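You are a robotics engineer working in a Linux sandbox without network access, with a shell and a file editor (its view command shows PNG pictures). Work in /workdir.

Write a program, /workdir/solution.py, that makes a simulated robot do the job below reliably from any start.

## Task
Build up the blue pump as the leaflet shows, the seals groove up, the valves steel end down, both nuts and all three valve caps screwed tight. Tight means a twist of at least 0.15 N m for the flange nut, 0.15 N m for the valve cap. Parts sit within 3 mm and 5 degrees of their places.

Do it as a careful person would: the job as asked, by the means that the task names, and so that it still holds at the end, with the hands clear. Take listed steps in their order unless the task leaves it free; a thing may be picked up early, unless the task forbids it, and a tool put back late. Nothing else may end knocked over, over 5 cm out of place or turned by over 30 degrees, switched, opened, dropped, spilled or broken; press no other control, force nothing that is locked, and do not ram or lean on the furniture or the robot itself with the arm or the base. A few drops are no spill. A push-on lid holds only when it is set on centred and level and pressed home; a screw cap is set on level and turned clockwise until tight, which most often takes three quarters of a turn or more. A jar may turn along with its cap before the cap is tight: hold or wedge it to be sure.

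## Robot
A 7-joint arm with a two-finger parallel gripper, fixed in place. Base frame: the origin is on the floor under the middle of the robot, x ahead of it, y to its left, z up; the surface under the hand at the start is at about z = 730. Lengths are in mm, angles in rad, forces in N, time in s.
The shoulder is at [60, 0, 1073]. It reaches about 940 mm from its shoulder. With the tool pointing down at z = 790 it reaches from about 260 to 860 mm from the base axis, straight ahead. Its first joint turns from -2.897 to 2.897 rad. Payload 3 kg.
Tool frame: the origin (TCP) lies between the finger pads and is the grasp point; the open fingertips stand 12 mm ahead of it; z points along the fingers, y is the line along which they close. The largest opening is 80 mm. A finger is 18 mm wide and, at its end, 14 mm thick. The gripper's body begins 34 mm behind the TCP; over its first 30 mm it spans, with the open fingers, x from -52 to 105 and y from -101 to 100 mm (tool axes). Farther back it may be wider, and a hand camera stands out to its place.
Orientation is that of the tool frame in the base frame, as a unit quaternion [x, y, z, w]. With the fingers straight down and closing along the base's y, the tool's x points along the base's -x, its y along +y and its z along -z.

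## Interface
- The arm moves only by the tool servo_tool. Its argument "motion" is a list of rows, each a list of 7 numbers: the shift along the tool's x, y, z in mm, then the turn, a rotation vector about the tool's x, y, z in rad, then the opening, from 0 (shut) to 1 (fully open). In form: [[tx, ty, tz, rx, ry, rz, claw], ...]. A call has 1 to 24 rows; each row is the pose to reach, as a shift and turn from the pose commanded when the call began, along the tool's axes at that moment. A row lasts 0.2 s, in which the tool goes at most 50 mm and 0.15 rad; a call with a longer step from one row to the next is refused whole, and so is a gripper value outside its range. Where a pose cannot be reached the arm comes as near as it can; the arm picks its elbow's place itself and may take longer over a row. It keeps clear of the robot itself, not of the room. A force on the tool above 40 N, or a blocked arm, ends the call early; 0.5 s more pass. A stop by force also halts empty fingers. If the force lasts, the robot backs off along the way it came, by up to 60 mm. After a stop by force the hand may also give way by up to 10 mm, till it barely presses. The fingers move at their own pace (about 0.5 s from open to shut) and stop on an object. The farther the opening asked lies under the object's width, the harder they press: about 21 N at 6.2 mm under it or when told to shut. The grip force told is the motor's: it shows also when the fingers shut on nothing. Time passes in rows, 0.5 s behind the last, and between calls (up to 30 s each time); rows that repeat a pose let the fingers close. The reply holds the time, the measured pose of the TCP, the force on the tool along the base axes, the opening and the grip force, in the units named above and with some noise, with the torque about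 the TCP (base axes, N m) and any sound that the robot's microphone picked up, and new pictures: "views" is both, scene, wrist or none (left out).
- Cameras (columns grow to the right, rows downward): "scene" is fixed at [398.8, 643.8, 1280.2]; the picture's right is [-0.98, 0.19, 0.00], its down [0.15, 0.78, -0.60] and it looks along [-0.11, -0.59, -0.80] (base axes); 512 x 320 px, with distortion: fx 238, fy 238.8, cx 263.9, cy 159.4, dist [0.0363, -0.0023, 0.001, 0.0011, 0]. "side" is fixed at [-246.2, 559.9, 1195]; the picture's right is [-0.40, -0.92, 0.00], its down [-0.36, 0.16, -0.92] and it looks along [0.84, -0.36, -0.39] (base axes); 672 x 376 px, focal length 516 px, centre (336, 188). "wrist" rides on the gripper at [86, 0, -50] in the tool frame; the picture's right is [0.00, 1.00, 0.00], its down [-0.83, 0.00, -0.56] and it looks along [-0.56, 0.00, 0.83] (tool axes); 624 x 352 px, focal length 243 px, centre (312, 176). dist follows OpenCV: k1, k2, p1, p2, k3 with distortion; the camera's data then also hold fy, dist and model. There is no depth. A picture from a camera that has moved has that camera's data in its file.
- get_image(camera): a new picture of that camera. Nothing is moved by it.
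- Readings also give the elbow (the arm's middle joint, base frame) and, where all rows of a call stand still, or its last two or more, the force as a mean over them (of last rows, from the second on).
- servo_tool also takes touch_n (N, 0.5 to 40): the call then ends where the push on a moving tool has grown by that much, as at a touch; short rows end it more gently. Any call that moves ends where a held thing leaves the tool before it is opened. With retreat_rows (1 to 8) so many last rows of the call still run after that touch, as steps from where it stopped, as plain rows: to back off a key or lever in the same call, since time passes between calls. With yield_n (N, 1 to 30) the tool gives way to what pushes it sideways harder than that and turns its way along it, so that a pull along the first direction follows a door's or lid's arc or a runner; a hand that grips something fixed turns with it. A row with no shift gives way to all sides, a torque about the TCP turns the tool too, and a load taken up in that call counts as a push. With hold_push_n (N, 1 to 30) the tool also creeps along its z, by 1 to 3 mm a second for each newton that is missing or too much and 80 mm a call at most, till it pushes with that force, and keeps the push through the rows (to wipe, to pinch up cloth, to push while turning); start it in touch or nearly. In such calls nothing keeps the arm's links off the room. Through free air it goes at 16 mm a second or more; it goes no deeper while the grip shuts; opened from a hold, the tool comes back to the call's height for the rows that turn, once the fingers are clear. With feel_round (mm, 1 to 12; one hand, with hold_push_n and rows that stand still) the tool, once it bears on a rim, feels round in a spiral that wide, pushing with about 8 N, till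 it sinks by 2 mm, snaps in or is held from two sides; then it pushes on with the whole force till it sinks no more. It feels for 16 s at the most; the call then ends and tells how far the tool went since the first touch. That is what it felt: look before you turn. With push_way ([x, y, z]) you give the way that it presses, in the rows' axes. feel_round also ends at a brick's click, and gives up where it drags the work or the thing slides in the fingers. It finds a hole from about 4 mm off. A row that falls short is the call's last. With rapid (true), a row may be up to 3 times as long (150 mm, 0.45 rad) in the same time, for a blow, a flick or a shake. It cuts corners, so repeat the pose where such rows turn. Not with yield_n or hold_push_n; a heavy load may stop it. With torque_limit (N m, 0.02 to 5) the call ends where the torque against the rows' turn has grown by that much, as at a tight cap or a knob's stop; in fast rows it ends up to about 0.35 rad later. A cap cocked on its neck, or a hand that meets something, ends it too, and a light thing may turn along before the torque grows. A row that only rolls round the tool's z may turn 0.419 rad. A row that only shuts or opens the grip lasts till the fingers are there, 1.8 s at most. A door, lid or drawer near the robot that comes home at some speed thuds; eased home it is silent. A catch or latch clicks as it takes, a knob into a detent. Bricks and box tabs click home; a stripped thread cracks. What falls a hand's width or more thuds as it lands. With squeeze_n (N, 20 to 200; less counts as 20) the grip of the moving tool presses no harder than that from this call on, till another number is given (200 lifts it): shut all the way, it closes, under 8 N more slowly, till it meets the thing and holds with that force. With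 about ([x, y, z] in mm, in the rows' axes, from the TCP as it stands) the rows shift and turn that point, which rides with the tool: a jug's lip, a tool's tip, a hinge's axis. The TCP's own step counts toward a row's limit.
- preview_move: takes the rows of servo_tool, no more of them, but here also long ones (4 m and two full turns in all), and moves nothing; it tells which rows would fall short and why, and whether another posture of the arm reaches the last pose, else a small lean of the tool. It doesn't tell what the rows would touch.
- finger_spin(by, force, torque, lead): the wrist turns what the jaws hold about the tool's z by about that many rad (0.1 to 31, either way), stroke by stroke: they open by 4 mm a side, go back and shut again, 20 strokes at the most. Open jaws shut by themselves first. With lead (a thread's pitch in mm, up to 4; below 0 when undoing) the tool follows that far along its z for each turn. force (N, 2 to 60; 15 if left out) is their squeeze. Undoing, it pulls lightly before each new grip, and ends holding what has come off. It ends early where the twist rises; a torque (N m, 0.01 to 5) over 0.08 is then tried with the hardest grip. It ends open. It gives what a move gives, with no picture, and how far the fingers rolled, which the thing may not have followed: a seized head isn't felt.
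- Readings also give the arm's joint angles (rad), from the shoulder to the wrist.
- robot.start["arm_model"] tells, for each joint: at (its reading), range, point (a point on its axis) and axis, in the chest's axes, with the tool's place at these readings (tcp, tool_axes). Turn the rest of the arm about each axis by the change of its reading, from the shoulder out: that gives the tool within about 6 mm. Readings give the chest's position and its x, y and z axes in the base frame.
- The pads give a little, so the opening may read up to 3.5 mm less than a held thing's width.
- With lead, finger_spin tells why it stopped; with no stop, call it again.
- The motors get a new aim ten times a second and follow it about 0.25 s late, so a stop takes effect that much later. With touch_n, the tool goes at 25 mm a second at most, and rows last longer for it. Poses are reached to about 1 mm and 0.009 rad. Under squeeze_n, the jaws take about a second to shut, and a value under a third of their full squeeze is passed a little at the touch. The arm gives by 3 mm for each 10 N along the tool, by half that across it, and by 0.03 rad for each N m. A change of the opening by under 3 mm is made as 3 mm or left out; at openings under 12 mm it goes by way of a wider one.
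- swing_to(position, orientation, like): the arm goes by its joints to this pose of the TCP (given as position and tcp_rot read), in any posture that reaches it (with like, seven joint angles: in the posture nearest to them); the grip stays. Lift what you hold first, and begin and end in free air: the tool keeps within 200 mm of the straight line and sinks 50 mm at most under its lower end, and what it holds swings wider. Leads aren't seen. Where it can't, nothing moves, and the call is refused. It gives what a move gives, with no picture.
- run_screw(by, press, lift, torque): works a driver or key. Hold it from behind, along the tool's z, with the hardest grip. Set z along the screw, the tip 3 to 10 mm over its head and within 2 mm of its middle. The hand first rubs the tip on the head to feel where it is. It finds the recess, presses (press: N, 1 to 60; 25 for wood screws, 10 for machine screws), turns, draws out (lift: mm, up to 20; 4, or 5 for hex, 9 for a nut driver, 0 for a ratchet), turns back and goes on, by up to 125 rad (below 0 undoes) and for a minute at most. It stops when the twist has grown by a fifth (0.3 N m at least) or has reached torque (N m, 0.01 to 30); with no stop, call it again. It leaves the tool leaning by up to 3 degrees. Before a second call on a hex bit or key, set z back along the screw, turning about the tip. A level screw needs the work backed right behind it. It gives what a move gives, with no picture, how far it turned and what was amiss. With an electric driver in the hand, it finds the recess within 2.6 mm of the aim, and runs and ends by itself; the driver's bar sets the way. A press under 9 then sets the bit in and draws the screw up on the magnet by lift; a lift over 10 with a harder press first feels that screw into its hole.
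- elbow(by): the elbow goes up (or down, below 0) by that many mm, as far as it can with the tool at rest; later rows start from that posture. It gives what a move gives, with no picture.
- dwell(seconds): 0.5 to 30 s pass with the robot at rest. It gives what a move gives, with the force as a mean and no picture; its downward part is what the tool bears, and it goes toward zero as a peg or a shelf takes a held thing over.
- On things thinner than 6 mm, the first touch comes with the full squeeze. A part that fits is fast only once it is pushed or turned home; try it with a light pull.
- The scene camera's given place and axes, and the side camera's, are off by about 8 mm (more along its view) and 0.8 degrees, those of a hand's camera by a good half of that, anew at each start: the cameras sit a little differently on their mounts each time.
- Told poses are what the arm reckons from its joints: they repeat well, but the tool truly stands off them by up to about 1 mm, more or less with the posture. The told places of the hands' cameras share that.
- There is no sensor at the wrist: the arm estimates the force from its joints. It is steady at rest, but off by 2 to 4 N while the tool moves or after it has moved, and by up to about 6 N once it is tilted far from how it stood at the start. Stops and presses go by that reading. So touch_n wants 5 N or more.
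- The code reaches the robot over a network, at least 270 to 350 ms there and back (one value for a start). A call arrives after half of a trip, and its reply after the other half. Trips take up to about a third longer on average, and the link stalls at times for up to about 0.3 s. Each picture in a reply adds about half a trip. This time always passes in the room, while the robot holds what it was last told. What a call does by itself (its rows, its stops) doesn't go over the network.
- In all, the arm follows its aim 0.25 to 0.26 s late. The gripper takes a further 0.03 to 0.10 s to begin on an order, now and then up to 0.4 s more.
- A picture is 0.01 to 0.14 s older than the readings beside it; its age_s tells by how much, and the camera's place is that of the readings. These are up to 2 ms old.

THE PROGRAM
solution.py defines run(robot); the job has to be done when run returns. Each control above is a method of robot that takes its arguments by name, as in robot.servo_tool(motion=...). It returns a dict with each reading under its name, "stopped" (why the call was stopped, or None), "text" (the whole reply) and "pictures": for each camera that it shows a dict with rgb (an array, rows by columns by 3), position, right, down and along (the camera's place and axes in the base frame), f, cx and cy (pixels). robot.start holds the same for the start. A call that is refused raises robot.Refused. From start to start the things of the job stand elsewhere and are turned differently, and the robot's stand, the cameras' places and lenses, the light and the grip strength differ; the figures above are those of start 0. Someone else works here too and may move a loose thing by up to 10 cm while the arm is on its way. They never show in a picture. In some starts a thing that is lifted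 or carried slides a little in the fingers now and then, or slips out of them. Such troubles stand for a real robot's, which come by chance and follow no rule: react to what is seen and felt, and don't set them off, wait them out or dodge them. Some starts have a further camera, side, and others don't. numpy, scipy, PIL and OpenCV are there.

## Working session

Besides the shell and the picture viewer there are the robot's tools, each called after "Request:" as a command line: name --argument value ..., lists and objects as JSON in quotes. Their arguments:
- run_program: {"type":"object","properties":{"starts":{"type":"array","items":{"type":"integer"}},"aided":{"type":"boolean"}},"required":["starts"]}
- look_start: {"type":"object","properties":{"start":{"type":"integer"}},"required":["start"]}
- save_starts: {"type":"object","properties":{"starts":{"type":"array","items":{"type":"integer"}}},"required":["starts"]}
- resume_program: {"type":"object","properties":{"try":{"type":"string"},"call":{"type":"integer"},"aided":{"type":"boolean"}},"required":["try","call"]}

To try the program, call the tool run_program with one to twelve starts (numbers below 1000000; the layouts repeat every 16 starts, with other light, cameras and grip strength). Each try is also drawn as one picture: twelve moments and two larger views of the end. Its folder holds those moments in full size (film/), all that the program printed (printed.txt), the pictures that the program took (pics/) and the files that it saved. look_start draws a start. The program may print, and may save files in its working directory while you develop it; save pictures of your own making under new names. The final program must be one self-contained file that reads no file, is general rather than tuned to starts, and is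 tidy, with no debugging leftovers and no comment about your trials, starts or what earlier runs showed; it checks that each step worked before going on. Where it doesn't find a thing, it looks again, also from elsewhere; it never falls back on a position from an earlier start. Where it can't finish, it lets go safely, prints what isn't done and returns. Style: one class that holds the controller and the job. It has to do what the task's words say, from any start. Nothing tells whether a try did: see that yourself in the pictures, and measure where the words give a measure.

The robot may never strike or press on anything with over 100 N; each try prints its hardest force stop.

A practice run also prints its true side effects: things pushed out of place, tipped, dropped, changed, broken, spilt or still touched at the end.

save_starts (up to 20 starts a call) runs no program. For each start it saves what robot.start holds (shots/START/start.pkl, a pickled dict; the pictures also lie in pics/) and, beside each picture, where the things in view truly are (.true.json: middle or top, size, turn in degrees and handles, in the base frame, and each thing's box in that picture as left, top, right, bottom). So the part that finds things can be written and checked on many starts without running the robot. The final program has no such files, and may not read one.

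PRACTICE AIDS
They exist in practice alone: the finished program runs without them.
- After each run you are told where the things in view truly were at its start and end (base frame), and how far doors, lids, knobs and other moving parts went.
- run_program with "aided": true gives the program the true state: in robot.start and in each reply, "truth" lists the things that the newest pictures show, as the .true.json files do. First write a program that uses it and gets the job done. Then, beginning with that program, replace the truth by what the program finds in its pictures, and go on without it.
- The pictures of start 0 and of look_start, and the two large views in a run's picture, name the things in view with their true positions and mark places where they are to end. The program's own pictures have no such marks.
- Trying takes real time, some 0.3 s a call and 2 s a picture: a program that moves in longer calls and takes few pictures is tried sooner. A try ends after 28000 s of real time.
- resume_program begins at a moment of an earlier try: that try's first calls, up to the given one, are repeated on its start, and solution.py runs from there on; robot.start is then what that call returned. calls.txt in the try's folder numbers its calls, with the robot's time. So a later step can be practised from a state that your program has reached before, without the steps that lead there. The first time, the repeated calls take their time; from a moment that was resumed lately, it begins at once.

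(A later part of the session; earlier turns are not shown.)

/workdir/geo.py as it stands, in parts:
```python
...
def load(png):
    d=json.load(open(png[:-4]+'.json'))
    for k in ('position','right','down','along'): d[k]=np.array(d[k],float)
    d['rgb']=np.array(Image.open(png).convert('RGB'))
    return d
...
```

```bash
cd /workdir && cat src/c_cam.py src/d_see.py
```

```text
    # -------------------------------------------------------------- cameras

    def snap(self):
        """A picture from the hand camera, taken at rest."""
        picture = self.robot.get_image(camera='wrist')['pictures']['wrist']
        left, _, right = np.linalg.svd(np.stack([picture[k] for k in ('right', 'down', 'along')], 1))
        view = SimpleNamespace(
            rgb=np.asarray(picture['rgb']), eye=np.array(picture['position'], float), axes=left @ right,
            f=picture['f'], centre=np.array([picture['cx'], picture['cy']]) - 0.5)
        view.clear = self.finger_mask(view)
        return view

    def camera(self, view, mount=None):
        """The camera's true place and its 3 x 4 projection matrix."""
        mount = self.mount if mount is None else mount
        eye = view.eye + view.axes @ mount[:3]
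        f = view.f * (1 + mount[6])
        lens = np.array([[f, 0, view.centre[0]], [0, f, view.centre[1]], [0, 0, 1]])
        matrix = lens @ (view.axes @ turn(mount[3:6])).T
        return eye, np.hstack([matrix, -matrix @ eye[:, None]])

    def project(self, view, points, mount=None):
        matrix = self.camera(view, mount)[1]
        image = points @ matrix[:, :3].T + matrix[:, 3]
        return image[..., :2] / np.maximum(image[..., 2:], 1.0)

    def finger_mask(self, view):
        """1 where the fingers do not cover the picture."""
        mask = np.ones(view.rgb.shape[:2], np.uint8)
        slack = 1.5 if self.mount.any() else 8.0
        for side in (-1, 1):
            corners = [(x, side * (self.width / 2 + y), z)
                       for x in (-10 - slack, 10 + slack)
                       for y, z in ((-slack, 12 + slack), (15 + slack, 12 + slack), (28 + slack, -18),
                                    (-slack, -40), (30 + slack, -40))]
            pixels = self.project(view, self.position + np.array(corners) @ self.axes.T)
            cv2.fillConvexPoly(mask, cv2.convexHull(np.round(pixels).astype(np.int32)), 0)
        return mask

    def grid(self, centre, half_across, half_along, cell, back=None):
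        """A level grid round `centre`: rows run toward the bench's back, columns to its left."""
        back = heading(self.back if back is None else back)
        left = np.cross(UP, back)
        rows, columns = round(half_across / cell), round(half_along / cell)
        return SimpleNamespace(origin=at_height(centre, 0) - cell * (rows * back + columns * left), cell=cell,
                               down=cell * back, right=cell * left, shape=(2 * rows + 1, 2 * columns + 1))

    @staticmethod
    def place_of(grid, row, column):
        return grid.origin + row * grid.down + column * grid.right

    @staticmethod
    def cell_of(grid, points):
        offset = (points - grid.origin) / grid.cell ** 2
        return offset @ grid.down, offset @ grid.right

    def homography(self, view, grid, z):
        plane = np.vstack([np.stack([grid.right, grid.down, grid.origin + z * UP], 1), [0, 0, 1]])
        return self.camera(view)[1] @ plane

    def flatten(self, view, image, grid, z):
        """Lays an image of this view onto the grid at height z."""
        return cv2.warpPerspective(image, self.homography(view, grid, z), grid.shape[::-1],
                                   flags=cv2.INTER_LINEAR | cv2.WARP_INVERSE_MAP)

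    @staticmethod
    def nearest_edges(view, pixels, normals, reach):
        """How far along its normal each pixel has to go to lie on an edge, and whether there is one."""
        if not hasattr(view, 'smooth'):
            view.smooth = cv2.GaussianBlur(view.rgb.astype(np.float32), (0, 0), 0.6)
        steps = np.arange(-reach - 1, reach + 1.01, 0.25)
        profile = 0
        for aside in (-1, 0, 1):
            spots = (pixels + aside * normals[:, ::-1] * [1, -1])[:, None] + normals[:, None] * steps[:, None]
            spots = spots.astype(np.float32)
            profile = profile + cv2.remap(view.smooth, spots[..., 0], spots[..., 1], cv2.INTER_CUBIC) / 3
        slope = np.linalg.norm(profile[:, 4:] - profile[:, :-4], axis=2)
        before, here, after, steps = slope[:, :-2], slope[:, 1:-1], slope[:, 2:], steps[3:-3]
        merit = np.where((here >= after) & (here > before), np.sqrt(here) * np.exp(-2 * (steps / reach) ** 2), 0)
        best = np.arange(len(pixels)), merit.argmax(1)
        fine = (before[best] - after[best]) / (2 * (before[best] - 2 * here[best] + after[best]) - 1e-9)
        found = (merit[best] > 0) & (here[best] > 1.5 + 0.04 * profile.mean((1, 2)))
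        return steps[best[1]] + 0.25 * np.clip(fine, -1, 1), found

    def fit(self, views, edges, pose, slack, reaches, mount_slack=None):
        """Moves a model till its edges lie on those in the views.

        `edges(eye)` gives the model's edges in its own frame. `pose` is x, y, z, tip about x and y, and yaw;
        `slack` tells how far each may be off (0 holds it). With `mount_slack` the camera is calibrated too.
        Returns the pose and the share of the edge points in sight that were matched.
        """
        start = np.concatenate([pose, self.mount])
        slack = np.concatenate([slack, np.zeros(7) if mount_slack is None else mount_slack])
        free = np.flatnonzero(slack)
        values, share = start.copy(), 0.0

        def axes_of(v):
            return turn([v[3], v[4], 0]) @ turn(v[5] * UP)

        def pixels_of(v, view, points):
            return self.project(view, v[:3] + points @ axes_of(v).T, v[6:])

        for reach in reaches:
            matches, in_sight = [], 0
            for view in views:
                model = edges((self.camera(view, values[6:])[0] - values[:3]) @ axes_of(values))
                pixels = pixels_of(values, view, model[:, :3])
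                inside = np.all((pixels > 4) & (pixels < np.array(view.clear.shape[::-1]) - 5), 1)
                inside[inside] = view.clear[tuple(np.round(pixels[inside]).astype(int).T[::-1])] > 0
                if not inside.any():
                    continue
                model, pixels = model[inside], pixels[inside]
                tangents = pixels_of(values, view, model[:, :3] + 0.1 * model[:, 3:]) - pixels
                normals = tangents[:, ::-1] * [1, -1] / np.linalg.norm(tangents, axis=1, keepdims=True)
                offsets, found = self.nearest_edges(view, pixels, normals, reach)
                matches.append((view, model[found, :3], (pixels + normals * offsets[:, None])[found], normals[found]))
                in_sight += len(model)

            def misfit(v):
                return np.concatenate([((pixels_of(v, view, points) - goal) * normal).sum(1)
                                       for view, points, goal, normal in matches])

            if sum(len(match[1]) for match in matches) < 8:
                return start[:6], 0.0
            error = misfit(values)
            slopes = np.stack([(misfit(values + 1e-3 * slack[k] * np.eye(13)[k]) - error) / 1e-3 for k in free], 1)
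            drift = (values - start)[free] / slack[free]
            change = np.zeros(len(free))
            for _ in range(12):
                weight = 1 / (1 + ((error + slopes @ change) / (0.2 * reach)) ** 2) ** 2
                change = np.linalg.solve(slopes.T @ (slopes * weight[:, None]) + np.eye(len(free)),
                                         -slopes.T @ (weight * error) - drift)
            values[free] += change * slack[free]
            share = np.sum(abs(error + slopes @ change) < 0.8) / in_sight
        self.mount = values[6:]
        return values[:6], share

    # ----------------------------------------------------------------- pump

    def pump_guesses(self):
        """Places in the scene camera's picture with something blue amid green, the likeliest first."""
        picture = self.robot.get_image(camera='scene')['pictures']['scene']
        cell = 4.0
        x, y = np.meshgrid(np.arange(-100, 950, cell), np.arange(-850, 850, cell), indexing='ij')
        points = np.stack([x, y, np.full_like(x, BENCH + 25)], -1).reshape(-1, 3) - picture['position']
        points = points @ np.stack([picture[k] for k in ('right', 'down', 'along')], 1)
        points[:, 2] = np.maximum(points[:, 2], 0.4 * np.linalg.norm(points[:, :2], axis=1))
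        lens = np.array([[picture['f'], 0, picture['cx']], [0, picture.get('fy', picture['f']), picture['cy']],
                         [0, 0, 1]], float)
        pixels = cv2.projectPoints(points, LEVEL, LEVEL, lens, np.array(picture.get('dist', [0.0] * 5), float))[0]
        flat = cv2.remap(np.asarray(picture['rgb']), pixels.reshape(*x.shape, 2).astype(np.float32), None,
                         cv2.INTER_LINEAR)
        red, green, blue = cv2.split(np.log(cv2.GaussianBlur(flat.astype(np.float32), (0, 0), 0.7) + 6))
        bluish = ramp(blue - red, 0.15, 0.45) * ramp(blue - green, 0.03, 0.18)
        greenish = ((green - red > 0.05) & (green - blue > 0.05)).astype(np.float32)
        merit = cv2.GaussianBlur(bluish, (0, 0), 45 / cell) * cv2.GaussianBlur(greenish, (0, 0), 70 / cell) ** 2
        merit[abs(np.hypot(x - SHOULDER[0], y) - 540) > 220] = 0
        guesses = []
        for _ in range(5):
            best = np.unravel_index(merit.argmax(), merit.shape)
            guesses.append(np.array([x[best], y[best], BENCH]))
            merit[np.hypot(x - x[best], y - y[best]) < 170] = -1
        return guesses

    def spot_pump(self, view, near):
        """The pose of the best match for a pale plate between two blue flanks."""
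        grid = self.grid(near, 260, 260, 2.5, back=0.0)
        flat = self.flatten(view, view.rgb, grid, PLATE - 4).astype(np.float32)
        red, green, blue = cv2.split(np.log(cv2.GaussianBlur(flat, (0, 0), 0.7) + 6))
        light, bluish = (red + green + blue) / 3, ramp(blue - red, 0, 0.4)
        greenish = ramp(green - (red + blue) / 2, 0, 0.2)
        x, y = np.meshgrid(*[np.arange(-130, 131, grid.cell)] * 2, indexing='ij')
        best = (-np.inf,)
        for yaw in np.radians(np.arange(-90, 90, 3)):
            across, along = abs(x * math.cos(yaw) + y * math.sin(yaw)), abs(y * math.cos(yaw) - x * math.sin(yaw))
            top, sides, ends = [(zone / zone.sum()).astype(np.float32) for zone in (
                (across < 23) & (along < 106), (abs(across - 31) < 5) & (along < 75),
                (across < 23) & (abs(along - 117) < 8))]
            merit = (cv2.filter2D(np.minimum(light, 5.0), -1, top - 0.7 * sides - 0.3 * ends)
                     + cv2.filter2D(bluish, -1, 1.5 * sides - top) - cv2.filter2D(greenish, -1, top + 0.5 * sides))
            cell = np.unravel_index(merit.argmax(), merit.shape)
            if merit[cell] > best[0]:
                best = merit[cell], np.array([*self.place_of(grid, *cell)[:2], BENCH, 0, 0, yaw])
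        return best[1]

    def on_bench(self, across, along, z):
        """A point given from the pump's middle: toward the bench's back, and to its left."""
        return at_height(self.pump + across * heading(self.back) + along * heading(self.back + math.pi / 2), z)

    def set_pump(self, pose):
        self.pump = pose[:3]
        self.back = wrap(pose[5] if heading(pose[5]) @ self.pump > 0 else pose[5] + math.pi)

    def look_from(self, position, yaw, pitch=0.0):
        twist = np.clip(self.unwrap(yaw, position) - bearing(position), -1.8, 2.85)
        self.go(position, bearing(position) + twist, pitched(pitch))
        return self.snap()

    def calibrate(self, views, pose):
        """Fits the pump's pose and the camera's mount, taking the views in one by one. Starts over from
        other guesses of the mount till the edges match."""
        chance = np.random.default_rng(0)
        best = 0.0, pose, self.mount
        for attempt in range(15):
            self.mount = 0.6 * min(attempt, 1) * MOUNT_SLACK * chance.normal(size=7)
            fitted = pose
            for count in range(1, len(views) + 1):
                fitted, share = self.fit(views[:count], pump_edges, fitted, [15, 15, 0, 0, 0, 0.05], (9, 6, 4, 3),
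                                         MOUNT_SLACK)
            if share > best[0]:
                best = share, fitted, self.mount
            if attempt >= 2 and best[0] > 0.7:
                break
        share, pose, self.mount = best
        DBG('calib', attempt, pose, share, self.mount)
        if share < 0.55:
            raise RuntimeError('the hand camera could not be calibrated on the pump')
        return pose

    def find_pump(self):
        """Finds the pump and, on its edges, calibrates the hand camera."""
        self.opening = 0.0
        for guess in self.pump_guesses():
            yaw = bearing(guess)
            self.mount = np.zeros(7)
            view = self.look_from(at_height(guess - 70 * heading(yaw), 1050), yaw, 0.3)
            pose, _ = self.fit([view], pump_edges, self.spot_pump(view, guess), [20, 20, 20, 0, 0, 0.1], (5, 3))
            pose, share = self.fit([view], pump_edges, pose, [9, 9, 9, 0.02, 0.02, 0.05], (3, 2))
            DBG('guess', guess, pose, share)
            if share > 0.5:
                break
        else:
            raise RuntimeError('the pump was not found')
        pose[2:5] = BENCH, 0, 0
        self.set_pump(pose)
        views = [view]
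        for turned, across, z, pitch in ((0, -40, 960, 0.4), (-0.9, 0, 930, 0.1), (0.9, 0, 930, 0.1),
                                         (1.57, 0, 940, 0.4), (2.4, 0, 930, 0.1), (3.14, 10, 940, 0.3)):
            views.append(self.look_from(self.on_bench(across, 0, z), self.back + turned, pitch))
        pose = self.calibrate(views, pose)
        self.set_pump(pose)
        self.opening = 70.0
        for turned, along, z in ((3.14, 0, 885), (1.57, 50, 885), (1.57, 50, 848), (1.57, 0, 885), (0, 0, 885),
                                 (-1.57, 0, 885), (-1.57, -50, 848), (-1.57, -50, 885)):
            views.append(self.look_from(self.on_bench(0, along, z), self.back + turned))
        pose, share = self.fit(views[1:], pump_edges, pose, [5, 5, 0, 0, 0, 0.02], (4, 3, 2, 2, 2), MOUNT_SLACK)
        self.set_pump(pose)
        DBG('calib', pose, share, self.mount)
        return views

    # ---------------------------------------------------------------- bench

    @staticmethod
    def tones(view):
        """Lightness, greenness and warmth of each pixel."""
        red, green, blue = cv2.split(np.log(cv2.GaussianBlur(view.rgb.astype(np.float32), (0, 0), 0.7) + 6))
        return cv2.merge([(red + green + blue) / 3, green - (red + blue) / 2, red - blue])

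    def learn_mat(self, views):
        """Takes the mat's colour from round the pump."""
        grid = self.grid(self.pump, 150, 220, 4.0)
        tones = np.concatenate([self.flatten(view, self.tones(view), grid, BENCH)
                                [self.flatten(view, view.clear, grid, BENCH) > 0] for view in views])
        self.mat = np.median(tones[tones[:, 1] > 0.06], 0)

    def contrast(self, view):
        """Gives the view `tone`, the colour against that of the mat near by, and `solid`: 1 where it is no mat."""
        if hasattr(view, 'solid'):
            return
        tones = self.tones(view)
        greenish = (abs(tones[..., 1] - self.mat[1] - 0.02) < 0.08) & (abs(tones[..., 2] - self.mat[2]) < 0.16)
        weight = greenish = cv2.erode(greenish.astype(np.float32), disc(1)) * view.clear
        mat = tones.copy()
        mat[..., 1:] = self.mat[1:]
        for sigma in (16, 9):
            mat = (blur(tones * weight[..., None], sigma) + 0.02 * mat) / (blur(weight, sigma)[..., None] + 0.02)
            unlike = np.linalg.norm((tones - mat) / np.float32([0.33, 0.065, 0.15]), axis=2)
            weight = greenish * cv2.erode((unlike < 1).astype(np.float32), disc(1))
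        view.tone, view.solid = tones - mat, ramp(unlike, 0.8, 1.5).astype(np.float32)

    def built_solids(self):
        """The pump as far as it is built."""
        on_top = head_solids(PLATE - BENCH) + [box(14, 105, HEAD_TOP - BENCH, STUD_TOP - BENCH)]
        return pump_solids() + (on_top if self.head_on else [])

    def cover(self, view, solids, place, yaw):
        """Takes what these bodies hide out of the view's `open` area."""
        for solid in solids:
            pixels = self.project(view, at_height(place, BENCH) + solid @ turn(yaw * UP).T)
            hull = cv2.convexHull(np.round(np.clip(pixels, -9000, 9000)).astype(np.int32))
            cv2.fillConvexPoly(view.open, hull, 0)
            cv2.polylines(view.open, [hull], True, 0, 4)

    def merged(self, views, image, grid, z):
        """The mean of `image(view)` over the views that see a cell, and the count of these views."""
        total, count = 0, 0
        for view in views:
            seen = self.flatten(view, view.open, grid, z)
            total, count = total + seen * self.flatten(view, image(view), grid, z), count + seen
        return total / np.maximum(count, 0.5), count

    def learn_tape(self, views):
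        """Finds the yellow lines on the mat."""
        yellow, _ = self.merged(views, lambda view: np.float32(view.tone[..., 2] > 0.4), self.bench, BENCH)
        lines = cv2.morphologyEx(np.uint8(yellow > 0.6), cv2.MORPH_CLOSE, np.ones((25, 1)))
        lines = cv2.morphologyEx(lines, cv2.MORPH_OPEN, np.ones((130, 1)))
        self.tape = cv2.dilate(lines, np.ones((81, 3))).astype(np.float32)

    def uncover(self, view):
        """Gives the view `open`: 1 where it can tell whether something lies on the bench."""
        self.contrast(view)
        view.open = view.clear.astype(np.float32)
        self.cover(view, self.built_solids(), self.pump, self.back)

    def hide_tape(self, view):
        tape = cv2.warpPerspective(self.tape, self.homography(view, self.bench, BENCH), view.open.shape[::-1])
        view.open[(tape > 0.1) & (view.tone[..., 2] > 0.05) & (view.tone[..., 0] > -0.1)] = 0

    def find_head(self, views, grid):
        """The head, if these views show it: pale rings 49 mm above the bench."""
        pale, _ = self.merged(views, lambda view: np.clip(view.tone[..., 0], -0.5, 0.6) * view.solid
                              - ramp(view.tone[..., 2], 0.25, 0.5), grid, BENCH + HEAD_HEIGHT)
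        x, y = np.meshgrid(*[np.arange(-120, 121, grid.cell)] * 2, indexing='ij')
        guesses = []
        for turned in np.radians(np.arange(-90, 90, 4)):
            across, along = x * math.cos(turned) + y * math.sin(turned), y * math.cos(turned) - x * math.sin(turned)
            boss, ear = [np.min([np.hypot(across, along - at) for at in ats], 0) for ats in (PLUNGERS, STUDS)]
            rings, holes, around = [zone / zone.sum() for zone in (
                (abs(boss - 16) < 4) | (abs(ear - 9) < 3.5), ear < 4.5,
                (abs(boss - 30) < 5) & (abs(across) > 25) | (abs(ear - 19) < 5) & (abs(along) > 78))]
            merit = cv2.filter2D(pale, -1, np.float32(rings - 0.3 * holes - 0.7 * around))
            cell = np.unravel_index(merit.argmax(), merit.shape)
            guesses.append((merit[cell], [*self.place_of(grid, *cell)[:2], BENCH, 0, 0, self.back + turned]))
        for merit, guess in sorted(guesses, reverse=True)[:8]:
            pose, share = self.fit(views, head_edges, guess, [5, 5, 0, 0, 0, 0.06], (4, 3, 2))
            DBG('head', merit, pose, share)
            if share > 0.55:
                return SimpleNamespace(kind=HEAD, place=pose[:3], yaw=pose[5])
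        return None

    def blobs(self, views, grid):
        """Places where all views agree that something small stands on the mat."""
        solid, count = self.merged(views, lambda view: view.solid, grid, BENCH + 3)
        known = np.float32(count > 0.5)
        solid = ramp(solid, 0.55, 0.9) * known
        reach = np.hypot(*np.meshgrid(*[np.arange(-12, 13) * grid.cell] * 2))
        merit = 0
        for radius in (7.5, 10, 13, 16):
            inner, outer = [cv2.filter2D(solid, -1, np.float32(zone / zone.sum()))
                            / np.maximum(cv2.filter2D(known, -1, np.float32(zone / zone.sum())), 0.4)
                            for zone in (reach < radius, abs(reach - radius - 4.5) < 2.5)]
            merit = np.maximum(merit, inner - 1.2 * outer)
        peaks = (merit > 0.45) & (merit == cv2.dilate(merit, disc(16 / grid.cell)))
        return [self.place_of(grid, *cell) + BENCH * UP for cell in np.argwhere(peaks)]

    def outline_match(self, views, place, kind):
        """How many square mm of blob an upright part of this kind explains, and where it stands best."""
        grid, play = self.grid(place, 64, 64, 1.0), 6
        rings = np.vstack([arc(place + z * UP, radius + 0.8, 20)[:, :3] for radius, z in kind.rings])
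        gain = 0
        for view in views:
            eye = self.camera(view)[0]
            shadow = eye + (rings - eye) * ((eye[2] - BENCH) / (eye[2] - rings[:, 2:]))
            corners = np.stack(self.cell_of(grid, shadow)[::-1], 1) - play
            outline = np.zeros(np.array(grid.shape) - 2 * play, np.uint8)
            cv2.fillConvexPoly(outline, cv2.convexHull(np.int32(corners * 16)), 255, cv2.LINE_8, 4)
            signed = self.flatten(view, (2 * view.solid - 1) * view.open, grid, BENCH)
            gain = gain + cv2.matchTemplate(signed, np.float32(outline) / 255, cv2.TM_CCORR) / len(views)
        row, column = np.unravel_index(gain.argmax(), gain.shape)
        return gain[row, column], place + (row - play) * grid.down + (column - play) * grid.right

    def sample(self, view, image, points):
        pixels = self.project(view, points).astype(np.float32)
        return cv2.remap(image, pixels[None], None, cv2.INTER_LINEAR)[0]

    def top_tone(self, views, place, kind, radius):
        ring = arc(place + kind.height * UP, radius, 16)[:, :3]
        return np.median([self.sample(view, view.tone, ring).mean(0) for view in views], 0)

    def witnesses(self, views, place):
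        """The views that show this place best."""
        ring = np.vstack([arc(place + z * UP, 10, 8)[:, :3] for z in (0, 16)])
        rated = [(np.mean(self.sample(view, view.open, ring)), math.dist(view.eye, place), view) for view in views]
        rated = [(seen - distance / 1000, view) for seen, distance, view in rated
                 if seen > 0.45 and math.dist(view.eye[:2], place[:2]) < 1.5 * (view.eye[2] - BENCH)]
        return [view for _, view in sorted(rated, key=lambda pair: -pair[0])[:8]]

    def edge_strength(self, view, points, tangents):
        """From 0 to 1: how sharply the picture changes across these bits of edge."""
        if not hasattr(view, 'slopes'):
            logs = np.log(cv2.GaussianBlur(view.rgb.astype(np.float32), (0, 0), 0.7) + 8)
            view.slopes = [cv2.Sobel(logs, -1, dx, 1 - dx, scale=0.125) for dx in (1, 0)]
        pixels = self.project(view, points)
        way = self.project(view, points + 0.1 * tangents) - pixels
        way /= np.linalg.norm(way, axis=-1, keepdims=True) + 1e-9
        gx, gy, clear = [cv2.remap(image, pixels.astype(np.float32), None, cv2.INTER_LINEAR)
                         for image in (*view.slopes, view.clear)]
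        across = np.linalg.norm(gx * way[..., 1:] - gy * way[..., :1], axis=-1)
        along = np.linalg.norm(gx * way[..., :1] + gy * way[..., 1:], axis=-1)
        slope = np.maximum(across - along, 0)
        return clear * slope / (slope + 0.08), clear

    def pin(self, views, kind, place, play, yaw=None):
        """The exact place of an upright small part that stands within `play` of `place`, its yaw, and how well
        its edges match."""
        steps = np.arange(-play, play + 0.1, 0.5)
        shifts = np.array([(x, y, 0) for x in steps for y in steps])
        best = -1,
        for yaw in np.arange(6) * math.pi / 18 if kind.flats else [0.0]:
            axes, total, count = turn(yaw * UP), 0, 1e-6
            for view in views:
                edges = part_edges(kind, (view.eye - place) @ axes)
                strength, clear = self.edge_strength(view, place + shifts[:, None] + edges[:, :3] @ axes.T,
                                                     edges[:, 3:] @ axes.T)
                total, count = total + strength.sum(1), count + np.maximum(clear.sum(1), len(edges) / 2)
            merit = total / count
            if merit.max() > best[0]:
                best = merit.max(), [*(place + shifts[merit.argmax()]), 0, 0, yaw]
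        pose, share = self.fit(views, lambda eye: part_edges(kind, eye), best[1],
                               [1, 1, 0, 0, 0, 0.1 * bool(kind.flats)], (1.5, 1.5))
        return pose[:3], pose[5], best[0], share

    def identify(self, views, place):
        """What stands at this place, going by its outline, its edges and its colours."""
        thing = SimpleNamespace(kind=UNKNOWN, place=place, yaw=0.0, score=1.42)
        views = self.witnesses(views, place)
        matches = [(*self.outline_match(views, place, kind), kind)
                   for kind in (DOWEL, RETAINER, SEAL, NUT, VALVE, CAP, JET)] if views else []
        most = max([gain for gain, _, _ in matches] + [100])
        for gain, spot, kind in matches:
            if gain < 0.75 * most:
                continue
            spot, yaw, _, share = self.pin(views[:4], kind, spot, 3) if kind is not JET else (spot, 0, 0, 0.55)
            rim = self.top_tone(views, spot, kind, (kind.rings[-1][0] + kind.bore) / 2)
            looks = np.array([rim[0], rim[2], self.top_tone(views, spot, kind, 2)[0]])
            score = gain / most + share - 2 * abs(looks - np.clip(looks, *kind.looks.T)).sum()
            if score > thing.score:
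                thing = SimpleNamespace(kind=kind, place=spot, yaw=yaw, score=score)
        return thing

    @staticmethod
    def side_shadows(big, across, along):
        """The wedges beside the leaflet that it hides from the camera but does not fill."""
        front = across[(big * (across[:, None] > 100)).argmax(0)]
        middle = abs(along) < 100
        slope, offset = np.polyfit(along[middle], front[middle], 1)
        behind = across[:, None] - slope * along - offset
        off_the_edge = along[abs(front - slope * along - offset) > 5]
        ends = off_the_edge[off_the_edge < 0].max(initial=-999), off_the_edge[off_the_edge > 0].min(initial=999)
        if not 300 < ends[1] - ends[0] < 600:
            return np.zeros(big.shape, bool)
        aside = np.maximum(ends[0] - along - slope * behind, along + slope * behind - ends[1])
        return (aside > 2) & (aside < np.minimum(behind + 8, 70)) & (across[:, None] < 290)

    def map_bench(self, views):
        """Maps the big things round the work: a wall, leaflets that lean back, and low things at the side."""
        solid, count = self.merged(views, lambda view: view.solid, self.bench, BENCH + 3)
        across, along = [(np.arange(size) - size // 2) * self.bench.cell for size in self.bench.shape]
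        taken = np.uint8(np.where(count > 0.5, solid > 0.8, across[:, None] > 150))
        big = taken * cv2.dilate(cv2.morphologyEx(taken, cv2.MORPH_OPEN, disc(10)), disc(4))
        heights, upright = np.float32(100 * big), big * ~self.side_shadows(big, across, along)
        rising = 0
        for row in np.flatnonzero(across > 100):
            heights[row] = rising = upright[row] * (rising + 1.9 * self.bench.cell)
        off_the_bench = (across < 0) & (big[:, abs(along) < 200].mean(1) > 0.8)
        heights[across < across[off_the_bench].max(initial=-999) + 14] = 0
        heights[:, big[abs(across + 50) < 150].mean(0) > 0.95] = 1000
        self.fixed, self.bare = heights, 1 - big

    def read_bench(self, views):
        """Lists the loose things that these views show and maps the rest."""
        for view in views:
            self.uncover(view)
        if self.tape is None:
            self.learn_tape(views)
        head = None if self.head_on else self.find_head(views, self.bench)
        for view in views:
            self.hide_tape(view)
            if head:
                self.cover(view, head_solids(0), head.place, head.yaw)
        self.map_bench(views)
        self.things = [self.identify(views, place) for place in self.blobs(views, self.bench)] + [head] * bool(head)
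        DBG(THINGS(self))
```

```bash
cd /workdir && cat src/e_plan.py src/f_job.py src/dev.py
```

```text
    # ------------------------------------------------------------- planning

    def height_map(self, without=()):
        """How tall everything on the bench is."""
        bodies = [(solid, self.pump, self.back) for solid in self.built_solids()]
        for thing in self.things:
            if not any(thing is other for other in without):
                solids = head_solids(0) if thing.kind is HEAD else [post(0, thing.kind.radius + 1, 0, thing.kind.height)]
                bodies += [(solid, thing.place, thing.yaw) for solid in solids]
        heights = np.zeros_like(self.fixed)
        for solid, place, yaw in sorted(bodies, key=lambda body: body[0][:, 2].max()):
            cells = np.stack(self.cell_of(self.bench, place + solid @ turn(yaw * UP).T)[::-1], 1)
            cv2.fillConvexPoly(heights, cv2.convexHull(np.int32(np.round(cells))), solid[:, 2].max())
        return np.maximum(heights, self.fixed)

    def grown(self, heights, margin):
        wider = cv2.dilate(heights, disc(margin / self.bench.cell))
        return wider + (wider > 0) * min(0.7 * margin, 6)

    def clears(self, heights, position, axes, points):
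        points = position + points @ axes.T
        cells = np.clip(np.round(self.cell_of(self.bench, points)).astype(int).T, 0, np.array(heights.shape) - 1)
        return np.all(points[:, 2] - BENCH > heights[tuple(cells.T)])

    def choose(self, poses, opening, without=()):
        """The best of these poses, each given as position, yaw, lean and cost. None if all of them hit something."""
        heights, points = self.height_map(without), hand_points(opening)
        rooms = [(worth, self.grown(heights, margin))
                 for margin, worth in ((2, 0), (4, 6), (6, 8.5), (8, 10), (12, 11.5), (18, 12))]
        best = None
        for position, yaw, lean, cost in sorted(poses, key=lambda pose: pose[3]):
            if best and 12 - cost < best.merit:
                break
            axes, twist = tool_axes(yaw, lean), abs(self.unwrap(yaw, position) - bearing(position) - 0.79)
            strain = max(0, stretch(position, axes) - 703)
            if twist > 2.62 or strain > 10:
                continue
            for worth, room in rooms:
                if not self.clears(room, position, axes, points):
                    break
                merit = worth - cost - 0.5 * twist - 4 * max(0, twist - 2) - 0.7 * strain
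                if best is None or merit > best.merit:
                    best = SimpleNamespace(position=position, yaw=yaw, lean=lean, opening=opening, merit=merit,
                                           worth=worth)
        return best

    def plan_grip(self, thing, without=()):
        """How to take a thing: with the hand upright if there is room and reach for that, else leaning."""
        kind = thing.kind
        opening = kind.grip_width + 13
        if kind is HEAD:
            return self.choose([(thing.place + (kind.grip_height + higher) * UP, thing.yaw + side,
                                 np.array([roll, 0, 0]), 0.4 * higher + 25 * abs(roll) + 2 * bool(roll) + 2 * (abs(roll) > 0.2))
                                for side in (-math.pi / 2, math.pi / 2) for higher in (0, 3, 6)
                                for roll in (0, -0.09, 0.09, -0.17, 0.17, -0.26, 0.26)], opening, [thing, *without])
        opening += 3 * bool(kind.flats)
        points, poses = hand_points(opening), []
        for roll in 0.08 * np.arange(-3, 4):
            for pitch in 0.1 * np.arange(-4, 8):
                lean = np.array([roll, pitch, 0])
                lowest = max(kind.grip_height, 1.5 - (points @ tool_axes(0, lean)[2]).min())
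                for height in (lowest, lowest + 3):
                    overlap = kind.height - height + FINGERTIP * math.cos(pitch) - abs(roll) * kind.grip_width / 2
                    cost = 4 * lean.any() + 6 * abs(pitch) + 25 * abs(roll) + (height - lowest) + max(0, 5 - overlap)
                    if overlap > 2.5:
                        poses += [(thing.place + height * UP, thing.yaw + turned, lean,
                                   cost + 2 * abs(wrap(6 * turned)) * bool(kind.flats))
                                  for turned in np.radians(np.arange(0, 360, 5))]
        return self.choose(poses, opening, [thing, *without])

    # ------------------------------------------------------------- handling

    def travel(self, position, yaw, lean=LEVEL):
        """Rises, crosses over and comes down to the pose; by way of the pump where the direct way is tight."""
        points, z = hand_points(self.opening), max(TRAVEL, position[2])
        if self.held and self.held.kind is HEAD:
            points, z = np.vstack([points, box(107, 27, -8, HEAD.grip_height + 6)]), max(z, TRAVEL + 25)
        if self.position[2] < z - 3:
            self.to_height(z, 30)
        start, end = (self.position, self.yaw, self.lean), (at_height(position, z), self.unwrap(yaw, position), lean)
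        room = self.grown(self.height_map(), 14)
        if not all(self.clears(room, *pose, points) for pose in self.line(start, end, 20)):
            hub = self.on_bench(-50, 0, z + 10)
            for _, way, tilt in (start, end):
                self.go(hub, bearing(hub) + np.clip(way - bearing(hub), -1.8, 3.3), tilt)
        self.go(*end)
        if z > position[2]:
            self.go(position, yaw, lean, 25)
        DBG('   travel', self.position - position, self.stopped[:60], np.array(_L.calls[-1][2]['joint angles']))

    def survey(self, views=()):
        """Looks over the whole bench, from other places each time, and lists what lies on it."""
        self.travel(self.on_bench(-50, 0, 930), self.back)
        self.opening = 0.0
        views, shift = list(views), (0, 35, -35)[self.surveys % 3]
        self.surveys += 1
        for across, turned, pitch, way in ((-130, 0, 0.3, 1), (-10, 0, 0.3, -1),
                                           (-40, math.pi, 0.3, 1), (80, math.pi, 0.45, -1)):
            if across == -40:
                self.go(self.on_bench(0, -60, 930), self.back + math.pi / 2)
            for along in (-150, 20, 190)[::way]:
                views.append(self.look_from(self.on_bench(across, along + shift, 930), self.back + turned, pitch))
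        self.read_bench(views)

    def refind(self, thing, play):
        """Takes a close look at a thing and corrects its place. Tells whether it is still there."""
        views = [self.snap()]
        if thing.kind is HEAD:
            pose, share = self.fit(views, head_edges, [*thing.place, 0, 0, thing.yaw], [4, 4, 0, 0, 0, 0.04],
                                   (9, 6, 4, 3, 2))
            place, yaw, strength = pose[:3], pose[5], 1.0
        else:
            place, yaw, strength, share = self.pin(views, thing.kind, thing.place, play)
        DBG('  refind', thing.kind.name, (place - thing.place)[:2], 'str', strength, 'share', share, TR(thing.kind, place), 'yaw', np.degrees(yaw), 'est', place[:2])
        if strength < 0.5 or share < 0.45:
            return False
        thing.place, thing.yaw = place, yaw
        return True

    def shut_on(self, kind):
        """Closes the jaws: softly on a seal, which has to stay round."""
        for opening in (30, 26, 26) if kind is SEAL else (kind.grip_width + 6, 0):
            self.opening = opening
            self.stay(5 if kind is SEAL else 2)

    def holds(self, kind):
        return kind.grip_width - 2 < self.width < kind.grip_width + 5 and self.squeeze > (0.5 if kind is SEAL else 10)

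    def pick(self, thing, grip):
        """Takes a thing off the bench. Tells whether it is in the jaws."""
        kind, rise = thing.kind, grip.position - thing.place
        DBG('pick', len(_L.calls), kind.name, thing.place[:2], 'yaw', grip.yaw, grip.lean, grip.worth)
        self.opening = grip.opening
        self.travel(grip.position + 50 * UP, grip.yaw, grip.lean)
        if not self.refind(thing, 5):
            return False
        self.settle(thing.place + rise + 50 * UP, grip.yaw, grip.lean)
        self.to_height(BENCH + kind.height + 22, 12, touch_n=10)
        self.go(thing.place + rise, grip.yaw, grip.lean, 3, touch_n=8)
        DBG('  down', self.position - thing.place - rise, self.stopped[:50])
        if self.position[2] > grip.position[2] + 2.5:
            return False
        self.settle(thing.place + rise, grip.yaw, grip.lean)
        self.shut_on(kind)
        DBG('  shut', self.position - thing.place - rise, self.width, self.squeeze, self.stopped[:50])
        if not self.holds(kind):
            self.jaws(grip.opening)
            return False
        self.things = [other for other in self.things if other is not thing]
        self.held = SimpleNamespace(kind=kind, height=self.position[2] - BENCH, turned=thing.yaw - self.yaw, grip=grip)
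        DBG(INHAND(self, 'shut'))
        self.to_height(self.position[2] + 15, 5)
        return True

    def let_go(self, rise=20):
        """Opens the jaws a little and draws them up."""
        self.jaws(self.held.kind.grip_width + 13)
        self.held = None
        self.to_height(self.position[2] + rise, 6)

    def set_aside(self):
        """Stands the held thing on a free spot, where the upright hand can take it."""
        held = self.held
        free = np.uint8(self.height_map() == 0) & self.bare
        room = np.minimum(cv2.distanceTransform(free, cv2.DIST_L2, 5) * self.bench.cell, 70)
        if held.kind is HEAD:
            room = cv2.erode(room, np.ones((1, round(170 / self.bench.cell))))
        across, along = np.meshgrid(*[(np.arange(size) - size // 2) * self.bench.cell for size in self.bench.shape],
                                    indexing='ij')
        merit = np.where((abs(across + 60) < 145) & (abs(along) < 230), room - 0.03 * np.hypot(across + 100, along), 0)
        yaws = (-math.pi / 2, math.pi / 2) if held.kind is HEAD else np.radians(np.arange(0, 360, 10))
        for _ in range(12):
            cell = np.unravel_index(merit.argmax(), merit.shape)
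            merit[np.hypot(across - across[cell], along - along[cell]) < 30] = 0
            spot = at_height(self.place_of(self.bench, *cell), BENCH)
            pose = self.choose([(spot + held.height * UP, self.back + yaw, held.grip.lean, 0) for yaw in yaws],
                               held.grip.opening)
            if pose and room[cell] > held.kind.radius + 4:
                thing = SimpleNamespace(kind=held.kind, place=spot, yaw=pose.yaw + held.turned)
                grip = self.plan_grip(thing)
                if grip and not grip.lean.any():
                    break
        else:
            raise RuntimeError(f'there is no room to put the {held.kind.name} down')
        DBG('aside', len(_L.calls), spot, room[cell], pose.yaw, pose.worth)
        self.travel(pose.position + 35 * UP, pose.yaw, pose.lean)
        self.settle(pose.position + 35 * UP, pose.yaw, pose.lean)
        DBG(INHAND(self, 'aside'))
        self.to_height(pose.position[2] - 0.5, 3, touch_n=7)
        thing.place = at_height(self.position, BENCH)
        self.let_go()
        self.things.append(thing)

    def next_pick(self, kind):
        """The part of this kind that is easiest to take, or a thing that has to make room for one; and its grip."""
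        parts = [thing for thing in self.things if thing.kind is kind]
        plans = [(grip.merit, part, grip) for part in parts for grip in [self.plan_grip(part)] if grip]
        if not any(grip.worth for _, _, grip in plans):
            for part in parts:
                for other in self.things:
                    if other is not part and other.kind.grip_width and math.dist(other.place, part.place) < 170:
                        after, grip = self.plan_grip(part, [other]), self.plan_grip(other)
                        if after and grip:
                            plans.append((min(after.merit, grip.merit) - 3, other, grip))
        return max(plans, key=lambda plan: plan[0], default=(0, None, None))[1:]

    def fetch(self, kind):
        """Gets a part of this kind into the upright hand."""
        misses = 0
        for _ in range(14):
            thing, grip = self.next_pick(kind)
            if thing and self.pick(thing, grip):
                if thing.kind is kind and not grip.lean.any():
                    return
                self.set_aside()
            elif misses < 5:
                misses += 1
                self.survey()
        raise RuntimeError(f'no {kind.name} could be picked up')

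    # ------------------------------------------------------------------ job

    def hover(self, along, rim):
        """Brings the held part to just above the rim of its place. Tells whether it is still in the jaws."""
        held, yaw = self.held, self.back + math.pi / 2
        site = self.on_bench(0, along, rim + held.height)
        self.travel(site + 25 * UP, yaw)
        DBG(INHAND(self, 'hover', site))
        if not self.holds(held.kind):
            return False
        self.to_height(site[2] + 5, 4, touch_n=8)
        self.settle(at_height(site, self.position[2]), yaw)
        return True

    def sink(self, foot):
        """Lowers the held part till its foot is at this height, feeling for the way in where it meets a rim."""
        z = foot + self.held.height
        for _ in range(4):
            before = self.position[2]
            self.to_height(z, 2, touch_n=7)
            DBG('  sink', self.position[2] - z, self.stopped[:40], self.force, self.width)
            if self.position[2] < z + 2:
                return True
            if self.held.kind is not SEAL and self.position[2] > before - 12:
                self.stay(6, hold_push_n=8, feel_round=4)
                DBG('  feel', self.position[2] - z, _L.calls[-1][2]['text'].split('first touch')[-1][:30], self.stopped[:40])
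                if self.position[2] < z + 2:
                    return True
        return False

    def press(self, along, top, opening, push=8):
        """Feels with the fingertips for the top of a part and presses it home. Tells whether it is down."""
        z = top + FINGERTIP
        self.jaws(opening)
        self.settle(self.on_bench(0, along, self.position[2]), self.back + math.pi / 2)
        for _ in range(4):
            self.to_height(z - 2.5, 1.5, touch_n=push)
            DBG('  press', self.position[2] - z, self.stopped[:40], self.force)
            if self.position[2] < z + 1.5:
                break
        down = abs(self.position[2] - z) < 1.8
        self.to_height(z + 15, 5)
        return down

    def screw(self):
        """Turns the held nut or cap till it is tight. Tells how far the hand has gone down by then."""
        start, rolled = self.position[2], 0
        self.held = None
        for _ in range(8):
            reply = self.note(self.robot.finger_spin(by=12, force=40, torque=0.3, lead=1.5))
            self.opening = self.width
            DBG('  spin', self.position, reply.get('fingers rolled'), self.stopped[:70], self.width)
            if 'twist' in self.stopped:
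                break
        return start - self.position[2]

    def fit_dowel(self, along):
        if not (self.hover(along, STUD_TOP) and self.sink(PLATE + 22)):
            return False
        self.let_go(45)
        return True

    def fit_retainer(self, along):
        if not (self.hover(along, PLUNGER_TOP) and self.sink(PLATE + 10)):
            return False
        self.let_go()
        return self.press(along, PLATE + RETAINER.height, 20.5)

    def fit_seal(self, along):
        if not self.hover(along, PLUNGER_TOP):
            return False
        self.sink(PLATE + 13)
        self.let_go(22)
        return self.press(along, PLATE + RETAINER.height + SEAL.height, 20.5, 13)

    def fit_head(self, along):
        if not (self.hover(along, STUD_TOP) and self.sink(PLATE)):
            return False
        self.stay(6, hold_push_n=20)
        DBG('  push', self.position[2] - self.held.height)
        self.to_height(self.position[2] + 2, 2)
        self.let_go(30)
        self.head_on = True
        return True

    def fit_nut(self, along):
        if not self.hover(along, STUD_TOP):
            return False
        self.to_height(STUD_TOP - 10 + self.held.height, 1.5, touch_n=6)
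        DBG('  set', self.position[2] - self.held.height)
        self.screw()
        return True

    def fit_valve(self, along):
        if not (self.hover(along, HEAD_TOP) and self.sink(HEAD_TOP - 13)):
            return False
        self.let_go()
        return self.press(along, HEAD_TOP + 8, 0)

    def fit_cap(self, along):
        if not self.hover(along, HEAD_TOP + 4):
            return False
        self.to_height(HEAD_TOP - 6 + self.held.height, 1.5, touch_n=6)
        DBG('  set', self.position[2] - self.held.height)
        self.screw()
        return True

    def build(self):
        views = self.find_pump()[1:7]
        self.learn_mat(views)
        self.bench = self.grid(self.pump, 350, 440, 2.0)
        self.fixed = np.zeros(self.bench.shape, np.float32)
        self.survey(views)
        for kind, places, fit in ((DOWEL, STUDS, self.fit_dowel), (RETAINER, PLUNGERS, self.fit_retainer),
                                  (SEAL, PLUNGERS, self.fit_seal), (HEAD, (0,), self.fit_head),
                                  (NUT, STUDS, self.fit_nut), (VALVE, PLUNGERS, self.fit_valve),
                                  (CAP, PLUNGERS, self.fit_cap)):
            for along in places:
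                for _ in range(4):
                    self.fetch(kind)
                    if fit(along):
                        break
                    DBG('FAILED', kind.name, along, len(_L.calls))
                    if self.held and self.holds(kind):
                        self.set_aside()
                    else:
                        self.held = None
                        self.survey()
                else:
                    raise RuntimeError(f'a {kind.name} could not be fitted')
                DBG(FITTED(self, kind, along))
        self.to_height(TRAVEL + 60, 20)


def run(robot):
    try:
        PumpBuilder(robot).build()
    except RuntimeError as trouble:
        print(f'Not done: {trouble}.')


# ---- development logging ----
import pickle as _pk, time as _tm
np.set_printoptions(precision=2,suppress=True,linewidth=200)
_out=[]
_NM={'dowel':'hollow dowel','retainer':'seal retainer','seal':'cup seal','nut':'flange nut','valve':'cage valve','cap':'valve cap','head':'alloy pump head'}
def DBG(*x):
    s=' '.join(str(np.round(v,2)) if isinstance(v,(float,np.floating)) else str(v) for v in x)
    if s: _out.append(s)
def _true(kind,near):
    T=_L.truth or []
    T=[t for t in (T['things'] if isinstance(T,dict) else T) if t['name']==_NM[kind.name]]
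    return min(T,key=lambda t:np.linalg.norm(np.array(t['centre'])-near),default=None)
def TR(kind,near):
    t=_true(kind,near)
    return t and f"true {t['centre']} yaw {t['yaw']} tilt {t['tilt']} z {t['foot_top_z']}"
def INHAND(job,tag,site=None):
    if not _L.aided: return f'  inhand {tag} w {job.width} f {job.squeeze}'
    v=job.snap(); t=_true(job.held.kind,job.position); s=''
    if t: s=f"tool {(np.array(t['centre'])-job.position)@job.axes} tilt {t['tilt']} yaw {t['yaw']}"
    if site is not None:
        if job.head_on: pose,share=job.fit([v],head_edges,[*job.pump[:2],PLATE,0,0,job.back],[3,3,0,0,0,.01],(4,3,2,2))
        else: pose,share=job.fit([v],pump_edges,[*job.pump,0,0,job.back],[3,3,0,0,0,.01],(4,3,2,2))
        s+=f" refit {(pose[:3]-job.pump)[:2]} {np.degrees(pose[5]-job.back):.2f} {share:.2f}"
    return f'  inhand {tag} #{len(_L.calls)-1} w {job.width} f {job.squeeze} {s}'
def THINGS(job):
    s='things '+' '.join(f'{t.kind.name[:3]}({t.place[0]:.0f},{t.place[1]:.0f})'+(f'{t.score:.1f}' if getattr(t,'score',2)<1.6 else '') for t in job.things)
    return s
def FITTED(job,kind,along):
    if not _L.aided: return ''
    job.snap(); site=job.on_bench(0,along,820)
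    return f'FITTED {kind.name} {along} site {site[:2]} {TR(kind,site)} t {_L.calls[-2][2].get("time_s")}'
class _Log:
    def __init__(s,robot):
        s._r=robot; s.start=robot.start; s.Refused=robot.Refused; s.calls=[('start',{},robot.start)]
        s.truth=robot.start.get('truth'); s.aided=s.truth is not None; s.odd=set()
    def __getattr__(s,name):
        f=getattr(s._r,name)
        def g(**kw):
            try: r=f(**kw)
            except s.Refused as e:
                s.calls.append((name,kw,{'refused':str(e)})); DBG('REFUSED',name,e); raise
            s.calls.append((name,kw,s._strip(r)))
            if name=='get_image':
                s.truth=r.get('truth'); T=s.truth or []
                for t in (T['things'] if isinstance(T,dict) else T):
                    k=(t['name'],*t['centre'],t['tilt'])
                    if t['tilt']>12 and k not in s.odd: s.odd.add(k); DBG('  !! tilted',len(s.calls)-1,k)
            st=r.get('stopped') or ''
            if 'limit' in st or 'left the' in st or 'block' in st: DBG('  !!',len(s.calls)-1,r['position'],r['gripper_width'],st[:70])
            if 'out of reach' in r.get('text',''): DBG('  !! reach',len(s.calls)-1,r['position'],r['joint angles'])
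            for l in r.get('text','').split('\n'):
                if l.startswith('sound') or 'heard' in l: DBG('  !! sound',len(s.calls)-1,l[:100])
            return r
        return g
    def _strip(s,r):
        r=dict(r)
        if r.get('pictures'): r['pictures']={c:{k:v for k,v in p.items() if k!='rgb'} for c,p in r['pictures'].items()}
        return r
    def save(s):
        s.calls[0]=('start',{},s._strip(s.start))
        _pk.dump(s.calls,open('log.pkl','wb')); open('out.txt','w').write('\n'.join(_out)+'\n')
_run=run
def run(robot):
    global _L
    _L=_Log(robot); _out.clear(); t=_tm.time()
    try: _run(_L)
    finally: DBG('wall',_tm.time()-t,'cpu',_tm.process_time()); _L.save()
```

```bash
cd /workdir && ls && ls runs | tail -20 && ls shots | head -50 && ls shots/0 shots/0/pics 2>/dev/null && python3 - <<'E'
import json,glob,collections
for s in range(16):
    T={}
    for f in glob.glob(f'shots/{s}/**/*.true.json',recursive=True):
        d=json.load(open(f))
        th=d['things'] if isinstance(d,dict) else d
        for t in th:
            T[(t['name'],tuple(t['centre']))]=t
    c=collections.Counter((t['name'],round(t.get('tilt',0)/10)*10) for t in T.values())
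    print(s,dict(c))
E
```

```text
__pycache__
crops.py
devlog.py
exp.py
fit0.py
geo.py
lib0.py
lib1.py
mk.sh
mkds.py
mkih.py
mkmaps.py
mont.py
o.sh
pics
rp.py
runs
shots
solution.py
src
st.py
start0
t1.py
t10.py
t11.py
t12.py
t13.py
t14.py
t15.py
t16.py
t17.py
t18.py
t19.py
t2.py
t20.py
t21.py
t3.py
t4.py
t5.py
t6.py
t7.py
t8.py
t9.py
v
022_start5
022_start6
022_start7
023_start10
023_start11
023_start12
023_start13
023_start14
023_start15
023_start3
023_start4
023_start8
023_start9
024_start1
025_start10
025_start13
025_start14
025_start2
025_start4
025_start9
0
1
10
11
12
13
14
15
16
17
18
19
2
20
21
22
23
24
25
26
27
28
29
3
30
31
4
42
5
58
6
7
74
8
9
90
shots/0:
pics
start.pkl

shots/0/pics:
000_scene.json
000_scene.png
000_scene.true.json
000_side.json
000_side.png
000_side.true.json
000_wrist.json
000_wrist.png
000_wrist.true.json
0 {('alloy pump head', 0): 1, ('hollow dowel', 0): 2, ('seal retainer', 0): 3, ('cup seal', 0): 3, ('cage valve', 0): 3, ('flange nut', 0): 2, ('valve cap', 0): 2}
1 {('alloy pump head', 0): 1, ('hollow dowel', 0): 2, ('seal retainer', 0): 3, ('cup seal', 0): 3, ('cage valve', 0): 3, ('flange nut', 0): 2, ('valve cap', 0): 2}
2 {('alloy pump head', 0): 1, ('hollow dowel', 0): 2, ('seal retainer', 0): 3, ('cup seal', 0): 3, ('cage valve', 0): 3, ('flange nut', 0): 2, ('valve cap', 0): 2}
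3 {('alloy pump head', 0): 1, ('hollow dowel', 0): 2, ('seal retainer', 0): 3, ('cup seal', 0): 3, ('cage valve', 0): 3, ('flange nut', 0): 2, ('valve cap', 0): 2}
4 {('alloy pump head', 0): 1, ('hollow dowel', 0): 2, ('seal retainer', 0): 3, ('cup seal', 0): 3, ('cage valve', 0): 3, ('flange nut', 0): 2, ('valve cap', 0): 2}
5 {('alloy pump head', 0): 1, ('hollow dowel', 0): 2, ('seal retainer', 0): 3, ('cup seal', 0): 3, ('cage valve', 0): 3, ('flange nut', 0): 2, ('valve cap', 0): 2}
6 {('alloy pump head', 0): 1, ('hollow dowel', 0): 2, ('seal retainer', 0): 3, ('cup seal', 0): 3, ('cage valve', 0): 3, ('flange nut', 0): 2, ('valve cap', 0): 2}
7 {('alloy pump head', 0): 1, ('hollow dowel', 0): 2, ('seal retainer', 0): 3, ('cup seal', 0): 3, ('cage valve', 0): 3, ('flange nut', 0): 2, ('valve cap', 0): 2}
8 {('alloy pump head', 0): 1, ('hollow dowel', 0): 2, ('seal retainer', 0): 3, ('cup seal', 0): 3, ('cage valve', 0): 3, ('flange nut', 0): 2, ('valve cap', 0): 2}
9 {('alloy pump head', 0): 1, ('hollow dowel', 0): 2, ('seal retainer', 0): 3, ('cup seal', 0): 3, ('cage valve', 0): 3, ('flange nut', 0): 2, ('valve cap', 0): 2}
10 {('alloy pump head', 0): 1, ('hollow dowel', 0): 2, ('seal retainer', 0): 3, ('cup seal', 0): 3, ('cage valve', 0): 3, ('flange nut', 0): 2, ('valve cap', 0): 2}
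11 {('alloy pump head', 0): 1, ('hollow dowel', 0): 2, ('seal retainer', 0): 3, ('cup seal', 0): 3, ('cage valve', 0): 3, ('flange nut', 0): 2, ('valve cap', 0): 2}
12 {('alloy pump head', 0): 1, ('hollow dowel', 0): 2, ('seal retainer', 0): 3, ('cup seal', 0): 3, ('cage valve', 0): 3, ('flange nut', 0): 2, ('valve cap', 0): 2}
13 {('alloy pump head', 0): 1, ('hollow dowel', 0): 2, ('seal retainer', 0): 3, ('cup seal', 0): 3, ('cage valve', 0): 3, ('flange nut', 0): 2, ('valve cap', 0): 2}
14 {('alloy pump head', 0): 1, ('hollow dowel', 0): 2, ('seal retainer', 0): 3, ('cup seal', 0): 3, ('cage valve', 0): 3, ('flange nut', 0): 2, ('valve cap', 0): 2}
15 {('alloy pump head', 0): 1, ('hollow dowel', 0): 2, ('seal retainer', 0): 3, ('cup seal', 0): 3, ('cage valve', 0): 3, ('flange nut', 0): 2, ('valve cap', 0): 2}
```

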